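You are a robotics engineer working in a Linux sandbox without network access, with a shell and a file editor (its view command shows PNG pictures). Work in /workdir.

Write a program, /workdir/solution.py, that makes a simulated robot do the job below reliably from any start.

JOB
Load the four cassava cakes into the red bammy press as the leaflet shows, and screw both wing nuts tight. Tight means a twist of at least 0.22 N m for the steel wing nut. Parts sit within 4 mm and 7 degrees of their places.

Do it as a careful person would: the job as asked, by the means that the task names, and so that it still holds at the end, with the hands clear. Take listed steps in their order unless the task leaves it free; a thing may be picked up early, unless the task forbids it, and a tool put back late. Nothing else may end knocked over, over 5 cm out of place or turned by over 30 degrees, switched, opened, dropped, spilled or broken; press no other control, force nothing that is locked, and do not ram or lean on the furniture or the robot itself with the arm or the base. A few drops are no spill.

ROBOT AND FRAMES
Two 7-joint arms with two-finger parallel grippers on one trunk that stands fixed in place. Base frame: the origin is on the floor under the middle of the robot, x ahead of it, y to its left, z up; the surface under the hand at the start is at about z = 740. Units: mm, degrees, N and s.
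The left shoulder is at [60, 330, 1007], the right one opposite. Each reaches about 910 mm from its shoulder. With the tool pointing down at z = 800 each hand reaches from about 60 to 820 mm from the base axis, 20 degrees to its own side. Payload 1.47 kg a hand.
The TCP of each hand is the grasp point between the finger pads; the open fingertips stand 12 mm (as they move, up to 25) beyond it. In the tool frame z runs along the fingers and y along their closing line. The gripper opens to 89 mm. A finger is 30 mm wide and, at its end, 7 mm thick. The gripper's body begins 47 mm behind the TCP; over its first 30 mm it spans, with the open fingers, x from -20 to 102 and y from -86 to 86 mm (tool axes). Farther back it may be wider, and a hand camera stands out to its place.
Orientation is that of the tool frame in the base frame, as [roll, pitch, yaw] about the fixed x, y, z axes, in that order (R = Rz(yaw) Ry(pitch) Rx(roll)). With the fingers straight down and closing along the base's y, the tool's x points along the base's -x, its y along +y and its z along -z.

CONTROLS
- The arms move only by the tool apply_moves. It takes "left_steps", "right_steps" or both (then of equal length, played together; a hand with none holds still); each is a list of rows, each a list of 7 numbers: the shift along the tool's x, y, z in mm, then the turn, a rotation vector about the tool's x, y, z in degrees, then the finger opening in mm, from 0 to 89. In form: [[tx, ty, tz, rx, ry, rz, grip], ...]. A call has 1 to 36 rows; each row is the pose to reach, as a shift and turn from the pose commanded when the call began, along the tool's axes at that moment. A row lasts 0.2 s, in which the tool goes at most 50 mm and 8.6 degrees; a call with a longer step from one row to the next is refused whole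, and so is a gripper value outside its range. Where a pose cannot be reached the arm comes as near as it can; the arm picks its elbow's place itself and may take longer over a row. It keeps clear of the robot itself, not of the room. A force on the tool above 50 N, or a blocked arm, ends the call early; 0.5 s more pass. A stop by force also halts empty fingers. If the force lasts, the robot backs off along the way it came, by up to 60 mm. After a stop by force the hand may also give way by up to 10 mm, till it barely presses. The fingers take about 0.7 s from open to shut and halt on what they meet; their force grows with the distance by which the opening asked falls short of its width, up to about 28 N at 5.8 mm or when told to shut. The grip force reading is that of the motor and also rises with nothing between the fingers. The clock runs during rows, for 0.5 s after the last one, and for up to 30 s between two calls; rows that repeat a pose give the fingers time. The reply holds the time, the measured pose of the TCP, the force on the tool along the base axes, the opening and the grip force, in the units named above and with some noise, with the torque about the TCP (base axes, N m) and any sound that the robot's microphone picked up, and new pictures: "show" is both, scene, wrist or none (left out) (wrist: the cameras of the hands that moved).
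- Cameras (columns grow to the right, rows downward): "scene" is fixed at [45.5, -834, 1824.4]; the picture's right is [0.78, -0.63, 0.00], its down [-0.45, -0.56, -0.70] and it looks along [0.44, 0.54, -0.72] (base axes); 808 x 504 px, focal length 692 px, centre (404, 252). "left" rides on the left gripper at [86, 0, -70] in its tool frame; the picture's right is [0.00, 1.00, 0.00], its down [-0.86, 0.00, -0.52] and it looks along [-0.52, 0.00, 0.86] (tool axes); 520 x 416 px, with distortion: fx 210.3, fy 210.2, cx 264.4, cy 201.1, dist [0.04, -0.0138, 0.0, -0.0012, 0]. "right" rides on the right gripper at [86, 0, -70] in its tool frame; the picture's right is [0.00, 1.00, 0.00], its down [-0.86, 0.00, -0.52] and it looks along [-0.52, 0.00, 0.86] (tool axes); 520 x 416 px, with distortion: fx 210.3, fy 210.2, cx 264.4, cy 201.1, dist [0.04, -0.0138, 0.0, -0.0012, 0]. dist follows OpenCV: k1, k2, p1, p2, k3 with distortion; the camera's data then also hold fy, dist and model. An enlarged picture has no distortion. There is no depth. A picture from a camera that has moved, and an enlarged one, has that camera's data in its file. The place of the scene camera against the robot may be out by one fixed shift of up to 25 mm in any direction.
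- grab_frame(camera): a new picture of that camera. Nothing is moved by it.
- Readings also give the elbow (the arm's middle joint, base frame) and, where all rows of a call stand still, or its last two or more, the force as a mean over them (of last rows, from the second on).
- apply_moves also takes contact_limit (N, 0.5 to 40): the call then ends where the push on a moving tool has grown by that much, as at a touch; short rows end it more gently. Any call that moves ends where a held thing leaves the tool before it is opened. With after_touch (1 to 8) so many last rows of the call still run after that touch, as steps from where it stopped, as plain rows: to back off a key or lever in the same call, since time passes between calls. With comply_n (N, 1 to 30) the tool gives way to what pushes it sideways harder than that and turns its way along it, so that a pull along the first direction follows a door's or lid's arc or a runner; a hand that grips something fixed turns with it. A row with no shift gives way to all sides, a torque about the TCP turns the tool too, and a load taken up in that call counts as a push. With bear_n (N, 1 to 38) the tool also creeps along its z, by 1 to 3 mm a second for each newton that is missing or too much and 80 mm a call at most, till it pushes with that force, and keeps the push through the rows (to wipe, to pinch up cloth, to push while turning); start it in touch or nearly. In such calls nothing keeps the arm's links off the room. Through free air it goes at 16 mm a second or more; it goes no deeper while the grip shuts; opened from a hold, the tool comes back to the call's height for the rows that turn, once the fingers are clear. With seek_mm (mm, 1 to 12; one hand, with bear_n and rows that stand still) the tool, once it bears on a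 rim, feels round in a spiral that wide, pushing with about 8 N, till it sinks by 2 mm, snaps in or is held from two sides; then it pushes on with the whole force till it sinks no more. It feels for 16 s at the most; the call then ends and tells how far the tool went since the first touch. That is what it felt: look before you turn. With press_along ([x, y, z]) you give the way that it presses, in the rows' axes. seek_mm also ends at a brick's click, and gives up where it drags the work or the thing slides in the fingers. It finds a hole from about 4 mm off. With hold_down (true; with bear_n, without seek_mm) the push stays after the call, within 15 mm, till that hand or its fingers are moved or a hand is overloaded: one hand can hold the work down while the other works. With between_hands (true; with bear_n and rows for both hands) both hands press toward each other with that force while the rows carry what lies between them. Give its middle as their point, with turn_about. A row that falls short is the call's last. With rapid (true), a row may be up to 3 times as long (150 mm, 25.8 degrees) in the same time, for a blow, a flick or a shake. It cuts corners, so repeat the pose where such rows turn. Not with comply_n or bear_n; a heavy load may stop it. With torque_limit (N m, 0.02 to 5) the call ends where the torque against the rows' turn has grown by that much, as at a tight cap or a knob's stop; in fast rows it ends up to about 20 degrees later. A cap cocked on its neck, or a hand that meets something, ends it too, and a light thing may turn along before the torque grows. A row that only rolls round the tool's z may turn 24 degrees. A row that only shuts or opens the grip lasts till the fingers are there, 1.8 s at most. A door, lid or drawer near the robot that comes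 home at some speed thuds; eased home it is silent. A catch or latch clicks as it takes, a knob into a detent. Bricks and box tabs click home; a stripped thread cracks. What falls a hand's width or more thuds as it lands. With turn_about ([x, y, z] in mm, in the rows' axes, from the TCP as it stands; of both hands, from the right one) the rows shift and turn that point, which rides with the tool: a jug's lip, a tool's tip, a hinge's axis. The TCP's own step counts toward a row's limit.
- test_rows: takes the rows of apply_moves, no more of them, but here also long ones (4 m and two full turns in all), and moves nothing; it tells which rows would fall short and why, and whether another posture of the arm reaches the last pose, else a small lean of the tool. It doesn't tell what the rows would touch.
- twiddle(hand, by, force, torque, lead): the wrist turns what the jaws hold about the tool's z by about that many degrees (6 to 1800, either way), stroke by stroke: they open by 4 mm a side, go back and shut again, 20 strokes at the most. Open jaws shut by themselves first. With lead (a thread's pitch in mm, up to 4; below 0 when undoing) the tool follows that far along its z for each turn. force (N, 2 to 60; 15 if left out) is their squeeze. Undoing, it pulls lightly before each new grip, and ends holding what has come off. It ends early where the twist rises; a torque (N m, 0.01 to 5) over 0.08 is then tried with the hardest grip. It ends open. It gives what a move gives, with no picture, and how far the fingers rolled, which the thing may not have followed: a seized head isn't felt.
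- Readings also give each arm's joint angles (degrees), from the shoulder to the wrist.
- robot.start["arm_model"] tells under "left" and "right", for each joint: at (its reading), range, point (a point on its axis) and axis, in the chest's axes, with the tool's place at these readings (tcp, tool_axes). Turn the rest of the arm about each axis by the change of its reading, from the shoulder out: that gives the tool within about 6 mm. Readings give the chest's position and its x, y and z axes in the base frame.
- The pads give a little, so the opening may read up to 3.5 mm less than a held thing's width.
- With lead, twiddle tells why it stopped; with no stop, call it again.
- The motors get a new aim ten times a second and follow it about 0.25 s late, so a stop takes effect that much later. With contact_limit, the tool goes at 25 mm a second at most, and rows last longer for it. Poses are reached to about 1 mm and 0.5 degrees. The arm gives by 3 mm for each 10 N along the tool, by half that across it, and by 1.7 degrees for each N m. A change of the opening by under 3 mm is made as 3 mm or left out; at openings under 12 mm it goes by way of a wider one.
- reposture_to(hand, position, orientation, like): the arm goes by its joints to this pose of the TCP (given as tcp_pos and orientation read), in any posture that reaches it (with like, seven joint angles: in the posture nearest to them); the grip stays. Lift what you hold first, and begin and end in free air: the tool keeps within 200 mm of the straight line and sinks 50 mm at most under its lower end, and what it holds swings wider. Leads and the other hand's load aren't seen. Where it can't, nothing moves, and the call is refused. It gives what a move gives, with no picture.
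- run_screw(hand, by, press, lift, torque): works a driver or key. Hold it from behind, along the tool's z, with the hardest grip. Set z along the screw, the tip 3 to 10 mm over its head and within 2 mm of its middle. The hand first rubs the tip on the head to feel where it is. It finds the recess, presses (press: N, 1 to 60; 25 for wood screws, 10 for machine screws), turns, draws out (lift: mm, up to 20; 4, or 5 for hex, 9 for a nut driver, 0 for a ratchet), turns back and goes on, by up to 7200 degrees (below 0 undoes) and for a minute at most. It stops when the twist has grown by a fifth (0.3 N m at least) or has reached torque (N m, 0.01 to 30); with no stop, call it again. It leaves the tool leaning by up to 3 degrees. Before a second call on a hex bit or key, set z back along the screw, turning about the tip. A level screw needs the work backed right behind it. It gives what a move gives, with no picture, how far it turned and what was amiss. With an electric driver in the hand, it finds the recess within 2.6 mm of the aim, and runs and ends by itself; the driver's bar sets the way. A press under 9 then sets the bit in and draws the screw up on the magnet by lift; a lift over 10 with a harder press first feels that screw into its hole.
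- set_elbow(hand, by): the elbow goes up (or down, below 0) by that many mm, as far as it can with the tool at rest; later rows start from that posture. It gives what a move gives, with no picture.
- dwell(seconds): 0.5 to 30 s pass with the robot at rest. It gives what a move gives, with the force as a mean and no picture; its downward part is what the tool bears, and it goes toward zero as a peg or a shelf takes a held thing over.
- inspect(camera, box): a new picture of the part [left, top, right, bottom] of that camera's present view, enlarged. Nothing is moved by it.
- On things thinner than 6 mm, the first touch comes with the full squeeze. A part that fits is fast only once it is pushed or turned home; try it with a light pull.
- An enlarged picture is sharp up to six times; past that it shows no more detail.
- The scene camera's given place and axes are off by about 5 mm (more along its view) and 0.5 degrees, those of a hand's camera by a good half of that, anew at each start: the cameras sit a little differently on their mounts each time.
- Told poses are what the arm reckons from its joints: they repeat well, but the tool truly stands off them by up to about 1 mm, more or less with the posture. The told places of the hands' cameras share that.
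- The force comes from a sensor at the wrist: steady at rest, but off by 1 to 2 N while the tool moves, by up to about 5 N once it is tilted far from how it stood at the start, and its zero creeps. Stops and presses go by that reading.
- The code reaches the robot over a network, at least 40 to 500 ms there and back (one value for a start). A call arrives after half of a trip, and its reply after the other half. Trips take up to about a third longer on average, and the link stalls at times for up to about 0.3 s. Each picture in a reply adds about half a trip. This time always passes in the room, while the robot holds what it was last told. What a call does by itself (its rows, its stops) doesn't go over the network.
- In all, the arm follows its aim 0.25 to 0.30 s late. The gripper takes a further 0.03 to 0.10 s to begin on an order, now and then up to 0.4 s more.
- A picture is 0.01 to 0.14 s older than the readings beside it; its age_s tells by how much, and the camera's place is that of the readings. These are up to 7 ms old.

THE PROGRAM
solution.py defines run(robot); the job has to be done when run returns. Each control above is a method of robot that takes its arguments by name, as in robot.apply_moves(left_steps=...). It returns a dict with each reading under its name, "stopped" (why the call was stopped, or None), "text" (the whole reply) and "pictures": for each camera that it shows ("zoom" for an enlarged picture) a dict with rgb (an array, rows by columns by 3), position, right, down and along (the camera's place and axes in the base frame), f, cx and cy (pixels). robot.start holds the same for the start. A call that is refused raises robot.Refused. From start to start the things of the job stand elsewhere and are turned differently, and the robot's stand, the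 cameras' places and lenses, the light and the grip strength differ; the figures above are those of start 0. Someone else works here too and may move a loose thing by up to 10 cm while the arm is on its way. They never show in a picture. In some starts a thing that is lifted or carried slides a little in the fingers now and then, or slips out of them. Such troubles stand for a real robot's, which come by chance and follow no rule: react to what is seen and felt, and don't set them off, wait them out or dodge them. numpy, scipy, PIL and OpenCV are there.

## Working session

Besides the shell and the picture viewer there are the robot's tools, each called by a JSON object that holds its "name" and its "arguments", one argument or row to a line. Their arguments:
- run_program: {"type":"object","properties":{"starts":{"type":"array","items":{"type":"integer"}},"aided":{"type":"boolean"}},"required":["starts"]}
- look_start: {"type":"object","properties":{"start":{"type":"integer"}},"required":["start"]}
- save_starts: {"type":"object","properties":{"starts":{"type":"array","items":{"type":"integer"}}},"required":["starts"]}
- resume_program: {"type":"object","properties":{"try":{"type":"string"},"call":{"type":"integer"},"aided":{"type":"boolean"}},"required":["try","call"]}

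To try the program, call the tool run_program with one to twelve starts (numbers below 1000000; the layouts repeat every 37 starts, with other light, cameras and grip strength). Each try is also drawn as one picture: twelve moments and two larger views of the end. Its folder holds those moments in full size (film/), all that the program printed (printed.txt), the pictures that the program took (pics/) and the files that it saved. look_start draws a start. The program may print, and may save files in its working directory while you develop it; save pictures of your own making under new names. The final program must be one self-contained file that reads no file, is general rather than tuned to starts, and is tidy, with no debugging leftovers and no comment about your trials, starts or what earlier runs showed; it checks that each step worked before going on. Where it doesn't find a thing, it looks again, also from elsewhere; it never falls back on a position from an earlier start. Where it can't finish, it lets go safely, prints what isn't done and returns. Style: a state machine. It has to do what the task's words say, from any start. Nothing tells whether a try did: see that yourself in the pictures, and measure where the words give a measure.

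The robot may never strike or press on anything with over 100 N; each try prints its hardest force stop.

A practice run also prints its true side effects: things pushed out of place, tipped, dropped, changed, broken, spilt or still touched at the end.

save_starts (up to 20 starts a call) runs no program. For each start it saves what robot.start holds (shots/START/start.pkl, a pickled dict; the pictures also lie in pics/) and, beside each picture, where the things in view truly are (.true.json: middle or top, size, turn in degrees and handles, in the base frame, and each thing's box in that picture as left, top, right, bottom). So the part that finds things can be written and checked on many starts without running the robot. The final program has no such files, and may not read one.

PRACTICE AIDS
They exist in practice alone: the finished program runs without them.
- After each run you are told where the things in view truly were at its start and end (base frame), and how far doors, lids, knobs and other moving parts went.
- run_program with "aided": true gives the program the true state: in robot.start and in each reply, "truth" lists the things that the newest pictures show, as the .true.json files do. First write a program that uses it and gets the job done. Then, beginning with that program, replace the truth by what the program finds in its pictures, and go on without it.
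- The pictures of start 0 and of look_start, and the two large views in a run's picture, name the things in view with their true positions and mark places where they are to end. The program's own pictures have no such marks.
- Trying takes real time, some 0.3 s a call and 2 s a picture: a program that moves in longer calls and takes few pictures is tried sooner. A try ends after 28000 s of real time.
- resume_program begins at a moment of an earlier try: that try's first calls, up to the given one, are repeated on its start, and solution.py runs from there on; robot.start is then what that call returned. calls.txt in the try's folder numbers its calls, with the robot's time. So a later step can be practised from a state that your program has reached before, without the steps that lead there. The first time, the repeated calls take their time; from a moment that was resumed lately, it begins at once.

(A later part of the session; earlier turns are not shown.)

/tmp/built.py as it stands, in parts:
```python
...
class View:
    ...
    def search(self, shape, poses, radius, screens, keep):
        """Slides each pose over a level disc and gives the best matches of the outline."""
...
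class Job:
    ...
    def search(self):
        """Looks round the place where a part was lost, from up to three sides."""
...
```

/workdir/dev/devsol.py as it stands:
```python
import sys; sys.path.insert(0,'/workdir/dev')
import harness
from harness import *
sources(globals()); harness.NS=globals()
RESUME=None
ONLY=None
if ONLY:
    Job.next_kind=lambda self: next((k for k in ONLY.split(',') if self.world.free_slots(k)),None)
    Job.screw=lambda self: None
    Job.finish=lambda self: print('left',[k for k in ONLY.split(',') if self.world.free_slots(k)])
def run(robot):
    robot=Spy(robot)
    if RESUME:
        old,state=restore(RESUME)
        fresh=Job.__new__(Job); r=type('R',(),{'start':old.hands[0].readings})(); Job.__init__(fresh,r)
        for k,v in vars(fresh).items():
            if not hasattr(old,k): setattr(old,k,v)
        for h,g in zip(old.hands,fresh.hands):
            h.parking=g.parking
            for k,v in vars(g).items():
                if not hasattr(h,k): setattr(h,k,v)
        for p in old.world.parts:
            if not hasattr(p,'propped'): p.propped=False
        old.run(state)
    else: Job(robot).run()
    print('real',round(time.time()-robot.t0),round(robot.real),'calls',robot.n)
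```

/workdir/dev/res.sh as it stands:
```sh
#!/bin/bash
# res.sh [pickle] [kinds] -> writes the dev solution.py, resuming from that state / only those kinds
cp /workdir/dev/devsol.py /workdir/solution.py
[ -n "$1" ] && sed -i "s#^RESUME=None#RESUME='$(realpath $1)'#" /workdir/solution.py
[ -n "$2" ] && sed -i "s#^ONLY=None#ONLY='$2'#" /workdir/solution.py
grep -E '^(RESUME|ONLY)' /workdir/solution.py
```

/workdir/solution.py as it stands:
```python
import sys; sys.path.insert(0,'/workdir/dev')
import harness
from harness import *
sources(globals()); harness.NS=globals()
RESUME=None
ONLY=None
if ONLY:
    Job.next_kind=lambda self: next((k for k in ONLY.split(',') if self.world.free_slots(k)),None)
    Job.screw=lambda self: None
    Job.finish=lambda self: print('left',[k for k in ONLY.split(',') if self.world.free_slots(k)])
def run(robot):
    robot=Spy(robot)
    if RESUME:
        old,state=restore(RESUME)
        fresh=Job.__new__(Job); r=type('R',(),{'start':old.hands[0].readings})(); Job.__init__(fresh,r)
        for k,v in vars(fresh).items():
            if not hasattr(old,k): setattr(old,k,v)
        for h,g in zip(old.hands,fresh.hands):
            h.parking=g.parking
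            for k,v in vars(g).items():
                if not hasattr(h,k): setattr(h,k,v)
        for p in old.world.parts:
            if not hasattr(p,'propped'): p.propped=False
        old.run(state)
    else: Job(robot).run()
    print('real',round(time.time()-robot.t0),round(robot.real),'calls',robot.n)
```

{"name": "run_program", "arguments": {
  "starts": [4,5,7,9,10,17,2,19,41,42,44,54],
  "aided": true
}}

```text
start 4: the program ran to its end; ended at 1088 s after 510 calls; force stops 0; side effects: none; picture: runs/038_start4/film.png
truly, at the start (base frame, mm): press ring middle [674.0, 148.0, 758.0], turned -150.0 degrees; cassava cake middle [614.0, -441.0, 755.0], turned -106.0 degrees; wooden plunger middle [703.0, -32.0, 760.0], turned -105.0 degrees; press ring middle [597.0, 107.0, 758.0], turned 2.0 degrees; cassava cake middle [592.0, -518.0, 755.0], turned -106.0 degrees; wooden plunger middle [791.0, 86.0, 760.0], turned -172.0 degrees; press ring middle [756.0, 187.0, 758.0], turned 34.0 degrees; cassava cake middle [691.0, -463.0, 755.0], turned -106.0 degrees; wooden plunger middle [535.0, -327.0, 760.0], turned 44.0 degrees; press ring middle [658.0, 42.0, 758.0], turned -111.0 degrees; cassava cake middle [669.0, -540.0, 755.0], turned -106.0 degrees; wooden plunger middle [439.0, -351.0, 760.0], turned 64.0 degrees; press bar middle [482.0, -95.0, 749.0], turned -88.0 degrees; steel wing nut middle [539.0, 183.0, 749.0], turned -160.0 degrees; steel wing nut middle [752.0, -376.0, 751.0], turned -67.0 degrees
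truly, at the end (base frame, mm): press ring middle [674.0, 148.0, 758.0], turned -150.0 degrees; cassava cake middle [614.0, -441.0, 755.0], turned -106.0 degrees; wooden plunger middle [703.0, -32.0, 760.0], turned -105.0 degrees; press ring middle [597.0, 107.0, 758.0], turned 2.0 degrees; cassava cake middle [592.0, -518.0, 755.0], turned -106.0 degrees; wooden plunger middle [791.0, 86.0, 760.0], turned -172.0 degrees; press ring middle [756.0, 187.0, 758.0], turned 34.0 degrees; cassava cake middle [691.0, -463.0, 755.0], turned -106.0 degrees; wooden plunger middle [535.0, -327.0, 760.0], turned 44.0 degrees; press ring middle [658.0, 42.0, 758.0], turned -111.0 degrees; cassava cake middle [669.0, -540.0, 755.0], turned -106.0 degrees; wooden plunger middle [439.0, -351.0, 760.0], turned 64.0 degrees; press bar middle [482.0, -95.0, 749.0], turned -88.0 degrees; steel wing nut middle [507.0, 220.0, 748.0], turned -144.0 degrees; steel wing nut middle [752.0, -376.0, 751.0], turned -67.0 degrees

start 5: the program crashed; ended at 874 s after 407 calls; force stops 0; side effects: none; picture: runs/038_start5/film.png
truly, at the start (base frame, mm): press ring middle [676.0, 221.0, 758.0], turned -105.0 degrees; cassava cake middle [628.0, -384.0, 755.0], turned -116.0 degrees; wooden plunger middle [627.0, 286.0, 760.0], turned -138.0 degrees; press ring middle [651.0, 88.0, 758.0], turned 52.0 degrees; cassava cake middle [593.0, -456.0, 755.0], turned -116.0 degrees; wooden plunger middle [775.0, 67.0, 760.0], turned -129.0 degrees; press ring middle [725.0, 125.0, 758.0], turned 136.0 degrees; cassava cake middle [700.0, -418.0, 755.0], turned -116.0 degrees; wooden plunger middle [759.0, -19.0, 760.0], turned -80.0 degrees; press ring middle [455.0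, 233.0, 758.0], turned -39.0 degrees; cassava cake middle [665.0, -491.0, 755.0], turned -116.0 degrees; wooden plunger middle [735.0, -276.0, 760.0], turned -98.0 degrees; press bar middle [531.0, -95.0, 749.0], turned -88.0 degrees; steel wing nut middle [616.0, 166.0, 749.0], turned 62.0 degrees; steel wing nut middle [767.0, -341.0, 751.0], turned -91.0 degrees
truly, at the end (base frame, mm): press ring middle [676.0, 221.0, 758.0], turned -105.0 degrees; cassava cake middle [628.0, -384.0, 755.0], turned -116.0 degrees; wooden plunger middle [627.0, 286.0, 760.0], turned -138.0 degrees; press ring middle [651.0, 88.0, 758.0], turned 52.0 degrees; cassava cake middle [593.0, -456.0, 755.0], turned -116.0 degrees; wooden plunger middle [775.0, 67.0, 760.0], turned -129.0 degrees; press ring middle [725.0, 125.0, 758.0], turned 136.0 degrees; cassava cake middle [700.0, -418.0, 755.0], turned -116.0 degrees; wooden plunger middle [759.0, -19.0, 760.0], turned -80.0 degrees; press ring middle [455.0, 233.0, 758.0], turned -39.0 degrees; cassava cake middle [665.0, -491.0, 755.0], turned -116.0 degrees; wooden plunger middle [735.0, -276.0, 760.0], turned -98.0 degrees; press bar middle [531.0, -95.0, 749.0], turned -88.0 degrees; steel wing nut middle [398.0, 26.0, 751.0], turned 100.0 degrees; steel wing nut middle [767.0, -341.0, 751.0], turned -91.0 degrees
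Traceback (most recent call last):
  File "solution.py", line 93, in run
    EXP(Job(Spy(robot)))
    ~~~^^^^^^^^^^^^^^^^^
  File "solution.py", line 57, in EXP
    job.move=m; play(); continue
                ~~~~^^
  File "solution.py", line 35, in play
    try: st=getattr(job,st)()
            ~~~~~~~~~~~~~~~^^
  File "/workdir/src/g_job.py", line 148, in fetch
    move, hand, part = self.move, self.move.hand, self.move.part
                                  ^^^^^^^^^^^^^^
AttributeError: 'NoneType' object has no attribute 'hand'

start 7: the program ran to its end; ended at 1097 s after 525 calls; force stops 0; side effects: none; picture: runs/038_start7/film.png
truly, at the start (base frame, mm): press ring middle [644.0, 114.0, 758.0], turned -171.0 degrees; cassava cake middle [472.0, -537.0, 755.0], turned -77.0 degrees; wooden plunger middle [669.0, -101.0, 760.0], turned -88.0 degrees; press ring middle [733.0, 9.0, 758.0], turned 136.0 degrees; cassava cake middle [490.0, -615.0, 755.0], turned -77.0 degrees; wooden plunger middle [727.0, -157.0, 760.0], turned -93.0 degrees; press ring middle [577.0, 54.0, 758.0], turned 103.0 degrees; cassava cake middle [550.0, -520.0, 755.0], turned -77.0 degrees; wooden plunger middle [685.0, -231.0, 760.0], turned -64.0 degrees; press ring middle [506.0, -15.0, 758.0], turned 161.0 degrees; cassava cake middle [568.0, -598.0, 755.0], turned -77.0 degrees; wooden plunger middle [709.0, -366.0, 760.0], turned -88.0 degrees; press bar middle [385.0, -256.0, 749.0], turned 95.0 degrees; steel wing nut middle [510.0, 136.0, 749.0], turned 161.0 degrees; steel wing nut middle [704.0, -451.0, 751.0], turned -69.0 degrees
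truly, at the end (base frame, mm): press ring middle [644.0, 114.0, 758.0], turned -171.0 degrees; cassava cake middle [472.0, -537.0, 755.0], turned -77.0 degrees; wooden plunger middle [669.0, -101.0, 760.0], turned -88.0 degrees; press ring middle [733.0, 9.0, 758.0], turned 136.0 degrees; cassava cake middle [490.0, -615.0, 755.0], turned -77.0 degrees; wooden plunger middle [727.0, -157.0, 760.0], turned -93.0 degrees; press ring middle [577.0, 54.0, 758.0], turned 103.0 degrees; cassava cake middle [550.0, -520.0, 755.0], turned -77.0 degrees; wooden plunger middle [685.0, -231.0, 760.0], turned -64.0 degrees; press ring middle [506.0, -15.0, 758.0], turned 161.0 degrees; cassava cake middle [568.0, -598.0, 755.0], turned -77.0 degrees; wooden plunger middle [709.0, -366.0, 760.0], turned -88.0 degrees; press bar middle [385.0, -256.0, 749.0], turned 95.0 degrees; steel wing nut middle [480.0, 147.0, 748.0], turned 53.0 degrees; steel wing nut middle [704.0, -451.0, 751.0], turned -69.0 degrees; blue enamel tray middle [520.0, -567.0, 746.0], turned -77.0 degrees

start 9: the program crashed; ended at 315 s after 154 calls; force stops 0; side effects: none; picture: runs/038_start9/film.png
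truly, at the start (base frame, mm): press ring middle [556.0, 304.0, 758.0], turned 85.0 degrees; cassava cake middle [576.0, -426.0, 755.0], turned -66.0 degrees; wooden plunger middle [508.0, 120.0, 760.0], turned -107.0 degrees; press ring middle [608.0, 234.0, 758.0], turned 50.0 degrees; cassava cake middle [609.0, -499.0, 755.0], turned -66.0 degrees; wooden plunger middle [726.0, -59.0, 760.0], turned -106.0 degrees; press ring middle [668.0, 298.0, 758.0], turned 38.0 degrees; cassava cake middle [649.0, -393.0, 755.0], turned -66.0 degrees; wooden plunger middle [520.0, -227.0, 760.0], turned 120.0 degrees; press ring middle [704.0, 78.0, 758.0], turned -157.0 degrees; cassava cake middle [682.0, -466.0, 755.0], turned -66.0 degrees; wooden plunger middle [704.0, -230.0, 760.0], turned -95.0 degrees; press bar middle [441.0, -100.0, 749.0], turned 74.0 degrees; steel wing nut middle [683.0, 210.0, 749.0], turned -55.0 degrees; steel wing nut middle [749.0, -318.0, 749.0], turned 107.0 degrees
truly, at the end (base frame, mm): press ring middle [556.0, 304.0, 758.0], turned 85.0 degrees; cassava cake middle [576.0, -426.0, 755.0], turned -66.0 degrees; wooden plunger middle [508.0, 120.0, 760.0], turned -107.0 degrees; press ring middle [608.0, 234.0, 758.0], turned 50.0 degrees; cassava cake middle [609.0, -499.0, 755.0], turned -66.0 degrees; wooden plunger middle [726.0, -59.0, 760.0], turned -106.0 degrees; press ring middle [668.0, 298.0, 758.0], turned 38.0 degrees; cassava cake middle [649.0, -393.0, 755.0], turned -66.0 degrees; wooden plunger middle [520.0, -227.0, 760.0], turned 120.0 degrees; press ring middle [704.0, 78.0, 758.0], turned -157.0 degrees; cassava cake middle [682.0, -466.0, 755.0], turned -66.0 degrees; wooden plunger middle [704.0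, -230.0, 760.0], turned -95.0 degrees; press bar middle [441.0, -100.0, 749.0], turned 74.0 degrees; steel wing nut middle [362.0, 60.0, 751.0], turned -63.0 degrees; steel wing nut middle [749.0, -318.0, 749.0], turned 107.0 degrees; blue enamel tray middle [629.0, -446.0, 746.0], turned -66.0 degrees
Traceback (most recent call last):
  File "solution.py", line 93, in run
    EXP(Job(Spy(robot)))
    ~~~^^^^^^^^^^^^^^^^^
  File "solution.py", line 57, in EXP
    job.move=m; play(); continue
                ~~~~^^
  File "solution.py", line 35, in play
    try: st=getattr(job,st)()
            ~~~~~~~~~~~~~~~^^
  File "/workdir/src/g_job.py", line 148, in fetch
    move, hand, part = self.move, self.move.hand, self.move.part
                                  ^^^^^^^^^^^^^^
AttributeError: 'NoneType' object has no attribute 'hand'

start 10: the program ran to its end; ended at 1134 s after 611 calls; force stops 0; side effects: none; picture: runs/038_start10/film.png
truly, at the start (base frame, mm): press ring middle [574.0, -19.0, 758.0], turned 105.0 degrees; cassava cake middle [551.0, -500.0, 755.0], turned -90.0 degrees; wooden plunger middle [735.0, -90.0, 760.0], turned -85.0 degrees; press ring middle [540.0, 117.0, 758.0], turned 165.0 degrees; cassava cake middle [551.0, -580.0, 755.0], turned -90.0 degrees; wooden plunger middle [781.0, -161.0, 760.0], turned -115.0 degrees; press ring middle [749.0, 189.0, 758.0], turned -51.0 degrees; cassava cake middle [631.0, -500.0, 755.0], turned -90.0 degrees; wooden plunger middle [754.0, -238.0, 760.0], turned -81.0 degrees; press ring middle [791.0, 17.0, 758.0], turned -78.0 degrees; cassava cake middle [631.0, -580.0, 755.0], turned -90.0 degrees; wooden plunger middle [769.0, -325.0, 760.0], turned -90.0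 degrees; press bar middle [484.0, -138.0, 749.0], turned -57.0 degrees; steel wing nut middle [628.0, 148.0, 749.0], turned 72.0 degrees; steel wing nut middle [778.0, -400.0, 751.0], turned -123.0 degrees; blue enamel tray middle [591.0, -540.0, 746.0], turned -90.0 degrees
truly, at the end (base frame, mm): press ring middle [574.0, -19.0, 758.0], turned 105.0 degrees; cassava cake middle [551.0, -500.0, 755.0], turned -90.0 degrees; wooden plunger middle [735.0, -90.0, 760.0], turned -85.0 degrees; press ring middle [540.0, 117.0, 758.0], turned 165.0 degrees; cassava cake middle [551.0, -580.0, 755.0], turned -90.0 degrees; wooden plunger middle [781.0, -161.0, 760.0], turned -115.0 degrees; press ring middle [749.0, 189.0, 758.0], turned -51.0 degrees; cassava cake middle [631.0, -500.0, 755.0], turned -90.0 degrees; wooden plunger middle [754.0, -238.0, 760.0], turned -81.0 degrees; press ring middle [791.0, 17.0, 758.0], turned -78.0 degrees; cassava cake middle [631.0, -580.0, 755.0], turned -90.0 degrees; wooden plunger middle [769.0, -325.0, 760.0], turned -90.0 degrees; press bar middle [484.0, -138.0, 749.0], turned -57.0 degrees; steel wing nut middle [571.0, 252.0, 748.0], turned 87.0 degrees; steel wing nut middle [778.0, -400.0, 751.0], turned -123.0 degrees; blue enamel tray middle [591.0, -540.0, 746.0], turned -90.0 degrees

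start 17: the program crashed; ended at 249 s after 116 calls; force stops 0; side effects: none; picture: runs/038_start17/film.png
truly, at the start (base frame, mm): press ring middle [710.0, 321.0, 758.0], turned 110.0 degrees; cassava cake middle [504.0, -376.0, 755.0], turned -124.0 degrees; wooden plunger middle [569.0, 94.0, 760.0], turned -120.0 degrees; press ring middle [655.0, 186.0, 758.0], turned -64.0 degrees; cassava cake middle [459.0, -442.0, 755.0], turned -124.0 degrees; wooden plunger middle [645.0, 68.0, 760.0], turned 145.0 degrees; press ring middle [748.0, 245.0, 758.0], turned 138.0 degrees; cassava cake middle [570.0, -420.0, 755.0], turned -124.0 degrees; wooden plunger middle [664.0, -202.0, 760.0], turned -102.0 degrees; press ring middle [452.0, 48.0, 758.0], turned 125.0 degrees; cassava cake middle [525.0, -487.0, 755.0], turned -124.0 degrees; wooden plunger middle [702.0, -261.0, 760.0], turned -91.0 degrees; press bar middle [412.0, -185.0, 749.0], turned -116.0 degrees; steel wing nut middle [507.0, 264.0, 749.0], turned -31.0 degrees; steel wing nut middle [685.0, -329.0, 749.0], turned 128.0 degrees
truly, at the end (base frame, mm): press ring middle [710.0, 321.0, 758.0], turned 110.0 degrees; cassava cake middle [504.0, -376.0, 755.0], turned -124.0 degrees; wooden plunger middle [569.0, 94.0, 760.0], turned -120.0 degrees; press ring middle [655.0, 186.0, 758.0], turned -64.0 degrees; cassava cake middle [459.0, -442.0, 755.0], turned -124.0 degrees; wooden plunger middle [645.0, 68.0, 760.0], turned 145.0 degrees; press ring middle [748.0, 245.0, 758.0], turned 138.0 degrees; cassava cake middle [570.0, -420.0, 755.0], turned -124.0 degrees; wooden plunger middle [664.0, -202.0, 760.0], turned -102.0 degrees; press ring middle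 [452.0, 48.0, 758.0], turned 125.0 degrees; cassava cake middle [525.0, -487.0, 755.0], turned -124.0 degrees; wooden plunger middle [702.0, -261.0, 760.0], turned -91.0 degrees; press bar middle [412.0, -185.0, 749.0], turned -116.0 degrees; steel wing nut middle [515.0, 217.0, 751.0], turned -28.0 degrees; steel wing nut middle [685.0, -329.0, 749.0], turned 128.0 degrees
Traceback (most recent call last):
  File "solution.py", line 93, in run
    EXP(Job(Spy(robot)))
    ~~~^^^^^^^^^^^^^^^^^
  File "solution.py", line 57, in EXP
    job.move=m; play(); continue
                ~~~~^^
  File "solution.py", line 35, in play
    try: st=getattr(job,st)()
            ~~~~~~~~~~~~~~~^^
  File "/workdir/src/g_job.py", line 148, in fetch
    move, hand, part = self.move, self.move.hand, self.move.part
                                  ^^^^^^^^^^^^^^
AttributeError: 'NoneType' object has no attribute 'hand'

start 2: the program crashed; ended at 567 s after 306 calls; force stops 0; side effects: none; picture: runs/038_start2/film.png
truly, at the start (base frame, mm): press ring middle [418.0, 190.0, 758.0], turned -44.0 degrees; cassava cake middle [559.0, -435.0, 755.0], turned -118.0 degrees; wooden plunger middle [686.0, 30.0, 760.0], turned -91.0 degrees; press ring middle [502.0, 79.0, 758.0], turned -72.0 degrees; cassava cake middle [522.0, -506.0, 755.0], turned -118.0 degrees; wooden plunger middle [744.0, 118.0, 760.0], turned -21.0 degrees; press ring middle [573.0, 273.0, 758.0], turned -170.0 degrees; cassava cake middle [630.0, -473.0, 755.0], turned -118.0 degrees; wooden plunger middle [740.0, -115.0, 760.0], turned -59.0 degrees; press ring middle [681.0, 169.0, 758.0], turned 145.0 degrees; cassava cake middle [593.0, -543.0, 755.0], turned -118.0 degrees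; wooden plunger middle [709.0, -286.0, 760.0], turned -95.0 degrees; press bar middle [429.0, -227.0, 749.0], turned 86.0 degrees; steel wing nut middle [759.0, 192.0, 749.0], turned -41.0 degrees; steel wing nut middle [674.0, -346.0, 751.0], turned -72.0 degrees
truly, at the end (base frame, mm): press ring middle [418.0, 190.0, 758.0], turned -44.0 degrees; cassava cake middle [559.0, -435.0, 755.0], turned -118.0 degrees; wooden plunger middle [686.0, 30.0, 760.0], turned -91.0 degrees; press ring middle [502.0, 79.0, 758.0], turned -72.0 degrees; cassava cake middle [522.0, -506.0, 755.0], turned -118.0 degrees; wooden plunger middle [823.0, 123.0, 760.0], turned -14.0 degrees; press ring middle [573.0, 273.0, 758.0], turned -170.0 degrees; cassava cake middle [630.0, -473.0, 755.0], turned -118.0 degrees; wooden plunger middle [740.0, -115.0, 760.0], turned -59.0 degrees; press ring middle [681.0, 169.0, 758.0], turned 145.0 degrees; cassava cake middle [593.0, -543.0, 755.0], turned -118.0 degrees; wooden plunger middle [709.0, -286.0, 760.0], turned -95.0 degrees; press bar middle [429.0, -227.0, 749.0], turned 86.0 degrees; steel wing nut middle [334.0, 69.0, 751.0], turned -33.0 degrees; steel wing nut middle [674.0, -346.0, 751.0], turned -72.0 degrees; blue enamel tray middle [576.0, -489.0, 746.0], turned -118.0 degrees
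Traceback (most recent call last):
  File "solution.py", line 93, in run
    EXP(Job(Spy(robot)))
    ~~~^^^^^^^^^^^^^^^^^
  File "solution.py", line 57, in EXP
    job.move=m; play(); continue
                ~~~~^^
  File "solution.py", line 35, in play
    try: st=getattr(job,st)()
            ~~~~~~~~~~~~~~~^^
  File "/workdir/src/g_job.py", line 148, in fetch
    move, hand, part = self.move, self.move.hand, self.move.part
                                  ^^^^^^^^^^^^^^
AttributeError: 'NoneType' object has no attribute 'hand'

start 19: the program ran to its end; ended at 177 s after 93 calls; force stops 0; side effects: none; picture: runs/038_start19/film.png
truly, at the start (base frame, mm): press ring middle [469.0, 89.0, 758.0], turned 125.0 degrees; cassava cake middle [604.0, -401.0, 755.0], turned -58.0 degrees; wooden plunger middle [726.0, 69.0, 760.0], turned -142.0 degrees; press ring middle [432.0, 170.0, 758.0], turned 104.0 degrees; cassava cake middle [647.0, -469.0, 755.0], turned -58.0 degrees; wooden plunger middle [727.0, -47.0, 760.0], turned -113.0 degrees; press ring middle [664.0, 232.0, 758.0], turned 172.0 degrees; cassava cake middle [672.0, -358.0, 755.0], turned -58.0 degrees; wooden plunger middle [756.0, -127.0, 760.0], turned -85.0 degrees; press ring middle [602.0, 121.0, 758.0], turned -101.0 degrees; cassava cake middle [714.0, -426.0, 755.0], turned -58.0 degrees; wooden plunger middle [435.0, -326.0, 760.0], turned -106.0 degrees; press bar middle [528.0, -106.0, 749.0], turned -90.0 degrees; steel wing nut middle [762.0, 174.0, 749.0], turned -82.0 degrees; steel wing nut middle [723.0, -251.0, 749.0], turned 140.0 degrees
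truly, at the end (base frame, mm): press ring middle [469.0, 89.0, 758.0], turned 125.0 degrees; cassava cake middle [604.0, -401.0, 755.0], turned -58.0 degrees; wooden plunger middle [726.0, 69.0, 760.0], turned -142.0 degrees; press ring middle [432.0, 170.0, 758.0], turned 104.0 degrees; cassava cake middle [647.0, -469.0, 755.0], turned -58.0 degrees; wooden plunger middle [727.0, -47.0, 760.0], turned -113.0 degrees; press ring middle [664.0, 232.0, 758.0], turned 172.0 degrees; cassava cake middle [672.0, -358.0, 755.0], turned -58.0 degrees; wooden plunger middle [756.0, -127.0, 760.0], turned -85.0 degrees; press ring middle [602.0, 121.0, 758.0], turned -101.0 degrees; cassava cake middle [714.0, -426.0, 755.0], turned -58.0 degrees; wooden plunger middle [435.0, -326.0, 760.0], turned -106.0 degrees; press bar middle [528.0, -106.0, 749.0], turned -90.0 degrees; steel wing nut middle [532.0, 284.0, 748.0], turned 7.0 degrees; steel wing nut middle [723.0, -251.0, 749.0], turned 140.0 degrees; blue enamel tray middle [659.0, -413.0, 746.0], turned -58.0 degrees

start 41: the program crashed; ended at 716 s after 371 calls; force stops 0; side effects: none; picture: runs/038_start41/film.png
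truly, at the start (base frame, mm): press ring middle [674.0, 148.0, 758.0], turned -150.0 degrees; cassava cake middle [614.0, -441.0, 755.0], turned -106.0 degrees; wooden plunger middle [703.0, -32.0, 760.0], turned -105.0 degrees; press ring middle [597.0, 107.0, 758.0], turned 2.0 degrees; cassava cake middle [592.0, -518.0, 755.0], turned -106.0 degrees; wooden plunger middle [791.0, 86.0, 760.0], turned -172.0 degrees; press ring middle [756.0, 187.0, 758.0], turned 34.0 degrees; cassava cake middle [691.0, -463.0, 755.0], turned -106.0 degrees; wooden plunger middle [535.0, -327.0, 760.0], turned 44.0 degrees; press ring middle [658.0, 42.0, 758.0], turned -111.0 degrees; cassava cake middle [669.0, -540.0, 755.0], turned -106.0 degrees; wooden plunger middle [439.0, -351.0, 760.0], turned 64.0 degrees; press bar middle [482.0, -95.0, 749.0], turned -88.0 degrees; steel wing nut middle [539.0, 183.0, 749.0], turned -160.0 degrees; steel wing nut middle [752.0, -376.0, 751.0], turned -67.0 degrees
truly, at the end (base frame, mm): press ring middle [674.0, 148.0, 758.0], turned -150.0 degrees; cassava cake middle [614.0, -441.0, 755.0], turned -106.0 degrees; wooden plunger middle [703.0, -32.0, 760.0], turned -105.0 degrees; press ring middle [597.0, 107.0, 758.0], turned 2.0 degrees; cassava cake middle [592.0, -518.0, 755.0], turned -106.0 degrees; wooden plunger middle [791.0, 86.0, 760.0], turned -172.0 degrees; press ring middle [756.0, 187.0, 758.0], turned 34.0 degrees; cassava cake middle [691.0, -463.0, 755.0], turned -106.0 degrees; wooden plunger middle [535.0, -327.0, 760.0], turned 44.0 degrees; press ring middle [658.0, 42.0, 758.0], turned -111.0 degrees; cassava cake middle [669.0, -540.0, 755.0], turned -106.0 degrees; wooden plunger middle [439.0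, -351.0, 760.0], turned 64.0 degrees; press bar middle [482.0, -95.0, 749.0], turned -88.0 degrees; steel wing nut middle [517.0, 221.0, 751.0], turned -124.0 degrees; steel wing nut middle [752.0, -376.0, 751.0], turned -67.0 degrees; blue enamel tray middle [642.0, -491.0, 746.0], turned -106.0 degrees
Traceback (most recent call last):
  File "solution.py", line 93, in run
    EXP(Job(Spy(robot)))
    ~~~^^^^^^^^^^^^^^^^^
  File "solution.py", line 57, in EXP
    job.move=m; play(); continue
                ~~~~^^
  File "solution.py", line 35, in play
    try: st=getattr(job,st)()
            ~~~~~~~~~~~~~~~^^
  File "/workdir/src/g_job.py", line 148, in fetch
    move, hand, part = self.move, self.move.hand, self.move.part
                                  ^^^^^^^^^^^^^^
AttributeError: 'NoneType' object has no attribute 'hand'

start 42: the program ran to its end; ended at 1136 s after 602 calls; force stops 0; side effects: none; picture: runs/038_start42/film.png
truly, at the start (base frame, mm): press ring middle [676.0, 221.0, 758.0], turned -105.0 degrees; cassava cake middle [628.0, -384.0, 755.0], turned -116.0 degrees; wooden plunger middle [627.0, 286.0, 760.0], turned -138.0 degrees; press ring middle [651.0, 88.0, 758.0], turned 52.0 degrees; cassava cake middle [593.0, -456.0, 755.0], turned -116.0 degrees; wooden plunger middle [775.0, 67.0, 760.0], turned -129.0 degrees; press ring middle [725.0, 125.0, 758.0], turned 136.0 degrees; cassava cake middle [700.0, -418.0, 755.0], turned -116.0 degrees; wooden plunger middle [759.0, -19.0, 760.0], turned -80.0 degrees; press ring middle [455.0, 233.0, 758.0], turned -39.0 degrees; cassava cake middle [665.0, -491.0, 755.0], turned -116.0 degrees; wooden plunger middle [735.0, -276.0, 760.0], turned -98.0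 degrees; press bar middle [531.0, -95.0, 749.0], turned -88.0 degrees; steel wing nut middle [616.0, 166.0, 749.0], turned 62.0 degrees; steel wing nut middle [767.0, -341.0, 751.0], turned -91.0 degrees
truly, at the end (base frame, mm): press ring middle [676.0, 221.0, 758.0], turned -105.0 degrees; cassava cake middle [628.0, -384.0, 755.0], turned -116.0 degrees; wooden plunger middle [627.0, 286.0, 760.0], turned -138.0 degrees; press ring middle [651.0, 88.0, 758.0], turned 52.0 degrees; cassava cake middle [593.0, -456.0, 755.0], turned -116.0 degrees; wooden plunger middle [775.0, 67.0, 760.0], turned -129.0 degrees; press ring middle [725.0, 125.0, 758.0], turned 136.0 degrees; cassava cake middle [700.0, -418.0, 755.0], turned -116.0 degrees; wooden plunger middle [759.0, -19.0, 760.0], turned -80.0 degrees; press ring middle [455.0, 233.0, 758.0], turned -39.0 degrees; cassava cake middle [665.0, -491.0, 755.0], turned -116.0 degrees; wooden plunger middle [735.0, -276.0, 760.0], turned -98.0 degrees; press bar middle [531.0, -95.0, 749.0], turned -88.0 degrees; steel wing nut middle [395.0, 39.0, 748.0], turned 68.0 degrees; steel wing nut middle [767.0, -341.0, 751.0], turned -91.0 degrees

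start 44: the program ran to its end; ended at 536 s after 272 calls; force stops 1, the hardest at 50 N; side effects: none; picture: runs/038_start44/film.png
truly, at the start (base frame, mm): press ring middle [644.0, 114.0, 758.0], turned -171.0 degrees; cassava cake middle [472.0, -537.0, 755.0], turned -77.0 degrees; wooden plunger middle [669.0, -101.0, 760.0], turned -88.0 degrees; press ring middle [733.0, 9.0, 758.0], turned 136.0 degrees; cassava cake middle [490.0, -615.0, 755.0], turned -77.0 degrees; wooden plunger middle [727.0, -157.0, 760.0], turned -93.0 degrees; press ring middle [577.0, 54.0, 758.0], turned 103.0 degrees; cassava cake middle [550.0, -520.0, 755.0], turned -77.0 degrees; wooden plunger middle [685.0, -231.0, 760.0], turned -64.0 degrees; press ring middle [506.0, -15.0, 758.0], turned 161.0 degrees; cassava cake middle [568.0, -598.0, 755.0], turned -77.0 degrees; wooden plunger middle [709.0, -366.0, 760.0], turned -88.0 degrees; press bar middle [385.0, -256.0, 749.0], turned 95.0 degrees; steel wing nut middle [510.0, 136.0, 749.0], turned 161.0 degrees; steel wing nut middle [704.0, -451.0, 751.0], turned -69.0 degrees
truly, at the end (base frame, mm): press ring middle [644.0, 114.0, 758.0], turned -171.0 degrees; cassava cake middle [472.0, -537.0, 755.0], turned -77.0 degrees; wooden plunger middle [669.0, -101.0, 760.0], turned -88.0 degrees; press ring middle [733.0, 9.0, 758.0], turned 136.0 degrees; cassava cake middle [490.0, -615.0, 755.0], turned -77.0 degrees; wooden plunger middle [727.0, -157.0, 760.0], turned -93.0 degrees; press ring middle [577.0, 54.0, 758.0], turned 103.0 degrees; cassava cake middle [550.0, -520.0, 755.0], turned -77.0 degrees; wooden plunger middle [685.0, -231.0, 760.0], turned -64.0 degrees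; press ring middle [506.0, -15.0, 758.0], turned 161.0 degrees; cassava cake middle [568.0, -598.0, 755.0], turned -77.0 degrees; wooden plunger middle [709.0, -366.0, 760.0], turned -88.0 degrees; press bar middle [385.0, -256.0, 749.0], turned 95.0 degrees; steel wing nut middle [461.0, 76.0, 751.0], turned -98.0 degrees; steel wing nut middle [704.0, -451.0, 751.0], turned -69.0 degrees

start 54: the program ran to its end; ended at 430 s after 229 calls; force stops 0; side effects: none; picture: runs/038_start54/film.png
truly, at the start (base frame, mm): press ring middle [710.0, 321.0, 758.0], turned 110.0 degrees; cassava cake middle [504.0, -376.0, 755.0], turned -124.0 degrees; wooden plunger middle [569.0, 94.0, 760.0], turned -120.0 degrees; press ring middle [655.0, 186.0, 758.0], turned -64.0 degrees; cassava cake middle [459.0, -442.0, 755.0], turned -124.0 degrees; wooden plunger middle [645.0, 68.0, 760.0], turned 145.0 degrees; press ring middle [748.0, 245.0, 758.0], turned 138.0 degrees; cassava cake middle [570.0, -420.0, 755.0], turned -124.0 degrees; wooden plunger middle [664.0, -202.0, 760.0], turned -102.0 degrees; press ring middle [452.0, 48.0, 758.0], turned 125.0 degrees; cassava cake middle [525.0, -487.0, 755.0], turned -124.0 degrees; wooden plunger middle [702.0, -261.0, 760.0], turned -91.0 degrees; press bar middle [412.0, -185.0, 749.0], turned -116.0 degrees; steel wing nut middle [507.0, 264.0, 749.0], turned -31.0 degrees; steel wing nut middle [685.0, -329.0, 749.0], turned 128.0 degrees
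truly, at the end (base frame, mm): press ring middle [710.0, 321.0, 758.0], turned 110.0 degrees; cassava cake middle [504.0, -376.0, 755.0], turned -124.0 degrees; wooden plunger middle [569.0, 94.0, 760.0], turned -120.0 degrees; press ring middle [655.0, 186.0, 758.0], turned -64.0 degrees; cassava cake middle [459.0, -442.0, 755.0], turned -124.0 degrees; wooden plunger middle [645.0, 68.0, 760.0], turned 145.0 degrees; press ring middle [748.0, 245.0, 758.0], turned 138.0 degrees; cassava cake middle [570.0, -420.0, 755.0], turned -124.0 degrees; wooden plunger middle [664.0, -202.0, 760.0], turned -102.0 degrees; press ring middle [452.0, 48.0, 758.0], turned 125.0 degrees; cassava cake middle [525.0, -487.0, 755.0], turned -124.0 degrees; wooden plunger middle [702.0, -261.0, 760.0], turned -91.0 degrees; press bar middle [412.0, -185.0, 749.0], turned -116.0 degrees; steel wing nut middle [488.0, 264.0, 751.0], turned 143.0 degrees; steel wing nut middle [685.0, -329.0, 749.0], turned 128.0 degrees
```

```bash
cd /workdir; dev/res.sh >/dev/null
grep -h TRIAL runs/038_start*/log.txt > /tmp/trials.txt; wc -l /tmp/trials.txt; python - <<'E'
import re,collections
T=[]
for l in open('/tmp/trials.txt'):
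    m=re.search(r'TRIAL (\w+) \((-?\d+), (-?\d+)\) ang (\S+) tilt (\S+) way (\S+) w (\S+) left (\S+) o (\S+) (\S+) fz (\S+) dz (\S+) o2 (\S+) (\w+) (.*)',l)
    aim,lean,roll,ang,tilt,way,w,left,o,f,fz,dz,o2,ok,rest=m.groups()
    st='122' if int(lean)>105 else 'roll' if abs(int(roll))>11 else 'level'
    T.append(dict(aim=aim,st=st,ang=float(ang)*(-1 if int(roll)>11 else 1),tilt=abs(float(tilt)),ok=ok=='OK',fz=float(fz),o=float(o),w=float(w),rest=rest))
def tab(*ks):
    d=collections.defaultdict(list)
    for t in T: d[tuple(t[k] for k in ks)].append(t['ok'])
    print(ks,' '.join(f"{k}:{sum(v)}/{len(v)}" for k,v in sorted(d.items())))
tab('aim');tab('st');tab('aim','st');tab('aim','tilt');tab('st','tilt');tab('st','ang')
print(sorted(t['fz'] for t in T)[-10:])
print([t['rest'] for t in T if not t['ok']])
E
grep -n "50 N\|force on\|above" runs/038_start44/log.txt | head -5 | cut -c1-330
```

```text
294 /tmp/trials.txt
('aim',) ('ends',):137/150 ('mid',):128/144
('st',) ('122',):44/48 ('level',):6/7 ('roll',):215/239
('aim', 'st') ('ends', '122'):29/31 ('ends', 'level'):3/3 ('ends', 'roll'):105/116 ('mid', '122'):15/17 ('mid', 'level'):3/4 ('mid', 'roll'):110/123
('aim', 'tilt') ('ends', 0.0):25/26 ('ends', 10.0):27/31 ('ends', 20.0):18/20 ('ends', 30.0):24/24 ('ends', 38.0):17/19 ('ends', 45.0):26/30 ('mid', 0.0):22/25 ('mid', 10.0):28/30 ('mid', 20.0):17/19 ('mid', 30.0):24/26 ('mid', 38.0):21/24 ('mid', 45.0):16/20
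('st', 'tilt') ('122', 0.0):8/8 ('122', 10.0):7/8 ('122', 20.0):6/6 ('122', 30.0):12/13 ('122', 38.0):9/10 ('122', 45.0):2/3 ('level', 0.0):1/1 ('level', 10.0):3/3 ('level', 30.0):1/1 ('level', 38.0):1/2 ('roll', 0.0):38/42 ('roll', 10.0):45/50 ('roll', 20.0):29/33 ('roll', 30.0):35/36 ('roll', 38.0):28/31 ('roll', 45.0):40/47
('st', 'ang') ('122', -75.0):2/3 ('122', -60.0):6/6 ('122', -45.0):2/2 ('122', -30.0):3/3 ('122', -15.0):6/7 ('122', 0.0):3/3 ('122', 15.0):1/2 ('122', 30.0):5/5 ('122', 45.0):6/7 ('122', 60.0):2/2 ('122', 75.0):4/4 ('122', 90.0):4/4 ('level', -75.0):1/1 ('level', -30.0):3/3 ('level', 0.0):1/1 ('level', 15.0):0/1 ('level', 75.0):1/1 ('roll', -90.0):7/7 ('roll', -75.0):13/14 ('roll', -60.0):28/30 ('roll', -45.0):15/18 ('roll', -30.0):25/25 ('roll', -15.0):14/20 ('roll', 0.0):21/23 ('roll', 15.0):19/24 ('roll', 30.0):19/21 ('roll', 45.0):14/16 ('roll', 60.0):15/16 ('roll', 75.0):17/17 ('roll', 90.0):8/8
[8.1, 8.9, 9.2, 9.2, 10.4, 11.1, 11.3, 11.9, 12.1, 14.8]
['(23, 123) stopped in row 6 (left hand): ', '(49, 90) stopped in row 7 (left hand): ', '(18, 88) ', '(44, 91) stopped in row 7 (left hand): ', '(42, 90) stopped in row 10 (left hand):', '(39, 90) stopped in row 9 (left hand): ', '(33, 91) ', '(27, 91) ', '(48, 123) ', '(43, 89) ', '(19, 88) ', '(70, 0) ', '(18, 90) ', '(48, 91) ', '(27, 0) stopped in row 12 (right hand)', '(84, 0) ', '(107, 91) stopped in row 9 (left hand): ', '(11, 122) stopped in row 8 (right hand):', '(18, 90) stopped in row 3 (left hand): ', '(20, 92) stopped in row 3 (left hand): ', '(25, 122) ', '(80, 180) ', '(11, 91) stopped in row 11 (right hand)', '(7, 91) stopped in row 4 (left hand): ', '(73, 90) stopped in row 7 (left hand): ', '(38, 0) stopped in row 11 (right hand)', '(22, 0) stopped in row 9 (right hand):', '(66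, 90) stopped in row 9 (left hand): ', '(21, 90) ']
46:[43] l apply 6 {'contact_limit': 3} t92 [486.9, 147.0, 767.3] [-179.9, -9.8, 41.3] F [0.0, -0.2, -0.1] op 2.0 37.2 27.8 q [31, 18, -5, 133, -17, 26, 82] stopped in row 6 (left hand): the force on the tool changed by as much as was asked; the commanded pose now lies on the row's line, as far along as th
83:[77] l apply 3  t159 [472.7, 147.9, 770.9] [179.8, 38.1, -148.0] F [0.1, 0.2, 0.0] op 2.0 1.6 0.0 q [22, 17, 12, 138, -80, 38, -43] stopped in row 1 (left hand): the force on the tool passed its limit at 50 N (the readings are from after the stop); the commanded pose is now the mea
95:[88] l apply 6 {'contact_limit': 3} t180 [474.1, 150.0, 774.5] [-179.9, -10.0, -77.7] F [0.0, 0.0, 0.6] op 2.0 21.6 27.3 q [6, 15, 16, 138, 11, 23, -67] stopped in row 5 (left hand): the force on the tool changed by as much as was asked; the commanded pose now lies on the row's line, as far along as th
145:[134] l apply 7 {'contact_limit': 3} t267 [471.9, 148.4, 771.5] [179.8, 19.8, -159.8] F [0.0, 0.3, 0.2] op 2.0 12.0 27.7 q [12, 14, 12, 140, -56, 20, -85] stopped in row 7 (left hand): the force on the tool changed by as much as was asked; the commanded pose now lies on the row's line, as far along as th
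218:[199] r apply 6 {'contact_limit': 3} t399 [479.5, 154.9, 774.1] [179.9, -9.8, -148.0] F [1.0, -0.2, 0.4] op 2.0 22.8 27.9 q [31, 59, 31, 64, -24, 73, -152] stopped in row 5 (right hand): the force on the tool changed by as much as was asked; the commanded pose now lies on the row's line, as far along as t
```

```bash
cd /workdir && sed -n 76,88p runs/038_start44/log.txt | cut -c1-260; python - <<'E'
import re,collections
import numpy as np
d=collections.defaultdict(list)
for l in open('/tmp/trials.txt'):
    m=re.search(r'TRIAL (\w+) \((-?\d+), (-?\d+)\) ang (\S+) tilt (\S+) way (\S+) w (\S+) left (\S+) o (\S+) (\S+) fz (\S+) dz (\S+) o2 (\S+) (\w+) (.*)',l)
    aim,lean,roll,ang,tilt,way,w,left,o,f,fz,dz,o2,ok,rest=m.groups()
    if aim=='ends': d[('122' if int(lean)>105 else 'roll' if abs(int(roll))>11 else 'level',float(ang)*(-1 if int(roll)>11 else 1))].append(f"t{abs(int(tilt))}:{float(o):.0f}{'' if ok=='OK' else 'X'}")
    d['o'+ok].append(round(float(o)))
for k in sorted(d,key=str):
    print(k,*(sorted(d[k]) if not isinstance(k,str) else [sorted(collections.Counter(d[k]).items())]))
E
grep -n "def fingertip" -A4 src/*.py; grep -n "def hand_points" -A25 src/*.py
```

```text
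[70] # TRIAL ends (92, -19) ang 60.0 tilt -38 way 90 w 33 left 0.3 o 12.0 25.0 fz 0.9 dz 0.7 o2 12.0 OK (8, 93) 
[71] r apply 28  t147 [561.7, -581.4, 1054.4] [-179.9, -0.4, 63.6] F [0.4, -0.1, 0.0] op 42.7 42.8 0.0 q [-24, 17, -4, 81, 2, 82, -91] 
[72] r apply 2  t148 [560.2, -580.0, 1056.8] [-179.9, 0.1, 63.6] F [0.6, 0.0, 0.7] op 42.7 42.8 0.0 q [-23, 17, -4, 81, 1, 82, -91] 
[73] l apply 18  t152 [471.0, 147.7, 828.8] [179.9, 38.2, -147.3] F [0.1, 0.2, -0.2] op 49.3 48.8 0.1 q [21, 7, 14, 140, -69, 40, -55] 
[74] l inspect [84, 14, 434, 294]
[75] l apply 3  t156 [472.7, 147.8, 799.4] [-179.9, 37.6, -147.8] F [0.1, 0.0, 0.0] op 49.3 48.8 0.0 q [21, 12, 13, 139, -75, 38, -49] 
[76] l apply 8 {'contact_limit': 6} t158 [472.7, 148.5, 768.7] [179.9, 38.1, -148.0] F [0.0, 0.1, -0.1] op 49.3 48.8 0.1 q [22, 17, 12, 138, -81, 38, -43] 
[77] l apply 3  t159 [472.7, 147.9, 770.9] [179.8, 38.1, -148.0] F [0.1, 0.2, 0.0] op 2.0 1.6 0.0 q [22, 17, 12, 138, -80, 38, -43] stopped in row 1 (left hand): the force on the tool passed its limit at 50 N (the readings are from after the stop); the command
[78] l apply 12  t162 [464.4, 144.3, 838.9] [-179.9, 38.1, -147.9] F [-0.1, 0.1, -0.1] op 2.0 1.6 0.0 q [21, 4, 15, 141, -67, 40, -57] 
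[79] l apply 1  t163 [464.5, 144.3, 838.9] [-179.9, 38.1, -147.8] F [-0.1, 0.2, -0.1] op 60.0 59.6 0.1 q [21, 4, 15, 141, -67, 40, -57] 
[80] l inspect [69, 0, 449, 304]
[80] # TRIAL mid (90, -19) ang -15.0 tilt 38 way -90 w 39 left -0.3 o 1.6 0.0 fz 0.0 dz 1.9 o2 1.6 FAIL (18, 90) 
[81] l apply 16  t168 [489.8, 166.8, 828.0] [-180.0, -9.9, -76.4] F [0.3, -0.1, -0.3] op 47.7 47.6 0.1 q [4, 8, 14, 135, 12, 33, -68] 
('122', -15.0) t0:40 t10:41 t10:41 t30:41 t30:41 t45:41
('122', -30.0) t0:39 t38:23
('122', -45.0) t38:12
('122', -60.0) t20:20 t30:16 t38:12
('122', -75.0) t30:12
('122', 0.0) t0:40 t10:40 t30:40
('122', 15.0) t38:16X
('122', 30.0) t10:40 t30:22 t45:23
('122', 45.0) t0:21 t10:36 t10:4X t20:35 t30:12 t30:19
('122', 60.0) t20:20 t20:21
('122', 75.0) t30:12
('122', 90.0) t0:24 t0:25
('level', -30.0) t10:37
('level', -75.0) t38:12
('level', 75.0) t30:18
('roll', -15.0) t0:39 t0:39 t10:17 t10:17 t10:17 t10:17 t10:2X t20:16 t20:16X t20:39 t30:10 t45:39
('roll', -30.0) t10:22 t10:22 t10:36 t20:23 t30:10 t30:23 t30:23 t30:23 t38:17 t45:16 t45:16 t45:16
('roll', -45.0) t0:17 t10:18 t30:12 t38:18 t45:18
('roll', -60.0) t10:17 t10:20 t10:20 t20:12 t20:16 t20:18 t30:17 t45:12 t45:12 t45:12X
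('roll', -75.0) t10:20 t20:12 t20:16 t20:18 t30:20 t38:12 t45:12
('roll', -90.0) t0:22 t0:23 t10:22 t10:22 t45:12
('roll', 0.0) t0:39 t10:2X t10:39 t20:17 t20:39 t20:39 t30:39 t38:39 t38:39 t38:39 t45:17 t45:39 t45:39
('roll', 15.0) t0:17 t0:39 t0:39 t0:39X t10:17 t20:4X t30:17 t38:17 t38:39X t45:17 t45:17 t45:4X t45:4X
('roll', 30.0) t0:17 t0:17 t0:21 t10:36 t10:4X t30:17 t38:17 t38:37 t45:37 t45:37
('roll', 45.0) t0:23 t0:36 t20:16 t38:18 t38:33 t45:16 t45:33 t45:33
('roll', 60.0) t10:21 t10:21 t30:12 t30:18 t38:12 t45:12 t45:12 t45:12 t45:12X
('roll', 75.0) t0:22 t0:22 t0:22 t10:21 t10:21 t38:18 t45:12 t45:12
('roll', 90.0) t0:23 t0:23 t20:12 t30:21
oFAIL [(0, 1), (1, 1), (2, 5), (3, 2), (4, 5), (12, 3), (16, 2), (20, 1), (22, 2), (23, 1), (33, 1), (36, 1), (37, 1), (39, 3)]
oOK [(10, 2), (12, 42), (13, 1), (14, 2), (15, 1), (16, 15), (17, 36), (18, 13), (19, 3), (20, 12), (21, 19), (22, 28), (23, 24), (24, 1), (25, 1), (33, 6), (34, 3), (35, 3), (36, 6), (37, 12), (39, 23), (40, 7), (41, 5)]
src/b_shapes.py:168:def fingertip(opening):
src/b_shapes.py-169-    """How far the fingertips stand beyond the TCP; the linkage lengthens as it shuts."""
src/b_shapes.py-170-    return float(np.sqrt(55.0 ** 2 - (opening / 2 - 9.0) ** 2) - 29.7)
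src/b_shapes.py-171-
src/b_shapes.py-172-
src/b_shapes.py:199:def hand_points(opening, swept):
src/b_shapes.py-200-    """Points on the hand in the tool frame, and the room that each needs besides.
src/b_shapes.py-201-
src/b_shapes.py-202-    With swept, they include the room through which the fingers shut.
src/b_shapes.py-203-    """
src/b_shapes.py-204-    fingers = finger_solids(opening)
src/b_shapes.py-205-    between = [block((-PAD_HALF, PAD_HALF), (-opening / 2, opening / 2), (0, fingertip(18)))] * swept
src/b_shapes.py-206-    groups = ((skin(fingers[:2] + fingers[4:6] + between, 7), 0), (skin(fingers[2:4] + fingers[6:], 12), 3),
src/b_shapes.py-207-              (skin(PALM + FITTINGS, 17), 5), (skin(WRIST, 30), 14))
src/b_shapes.py-208-    return np.vstack([g[0] for g in groups]), np.concatenate([np.full(len(g[0]), g[1]) for g in groups])
src/b_shapes.py-209-
src/b_shapes.py-210-
```

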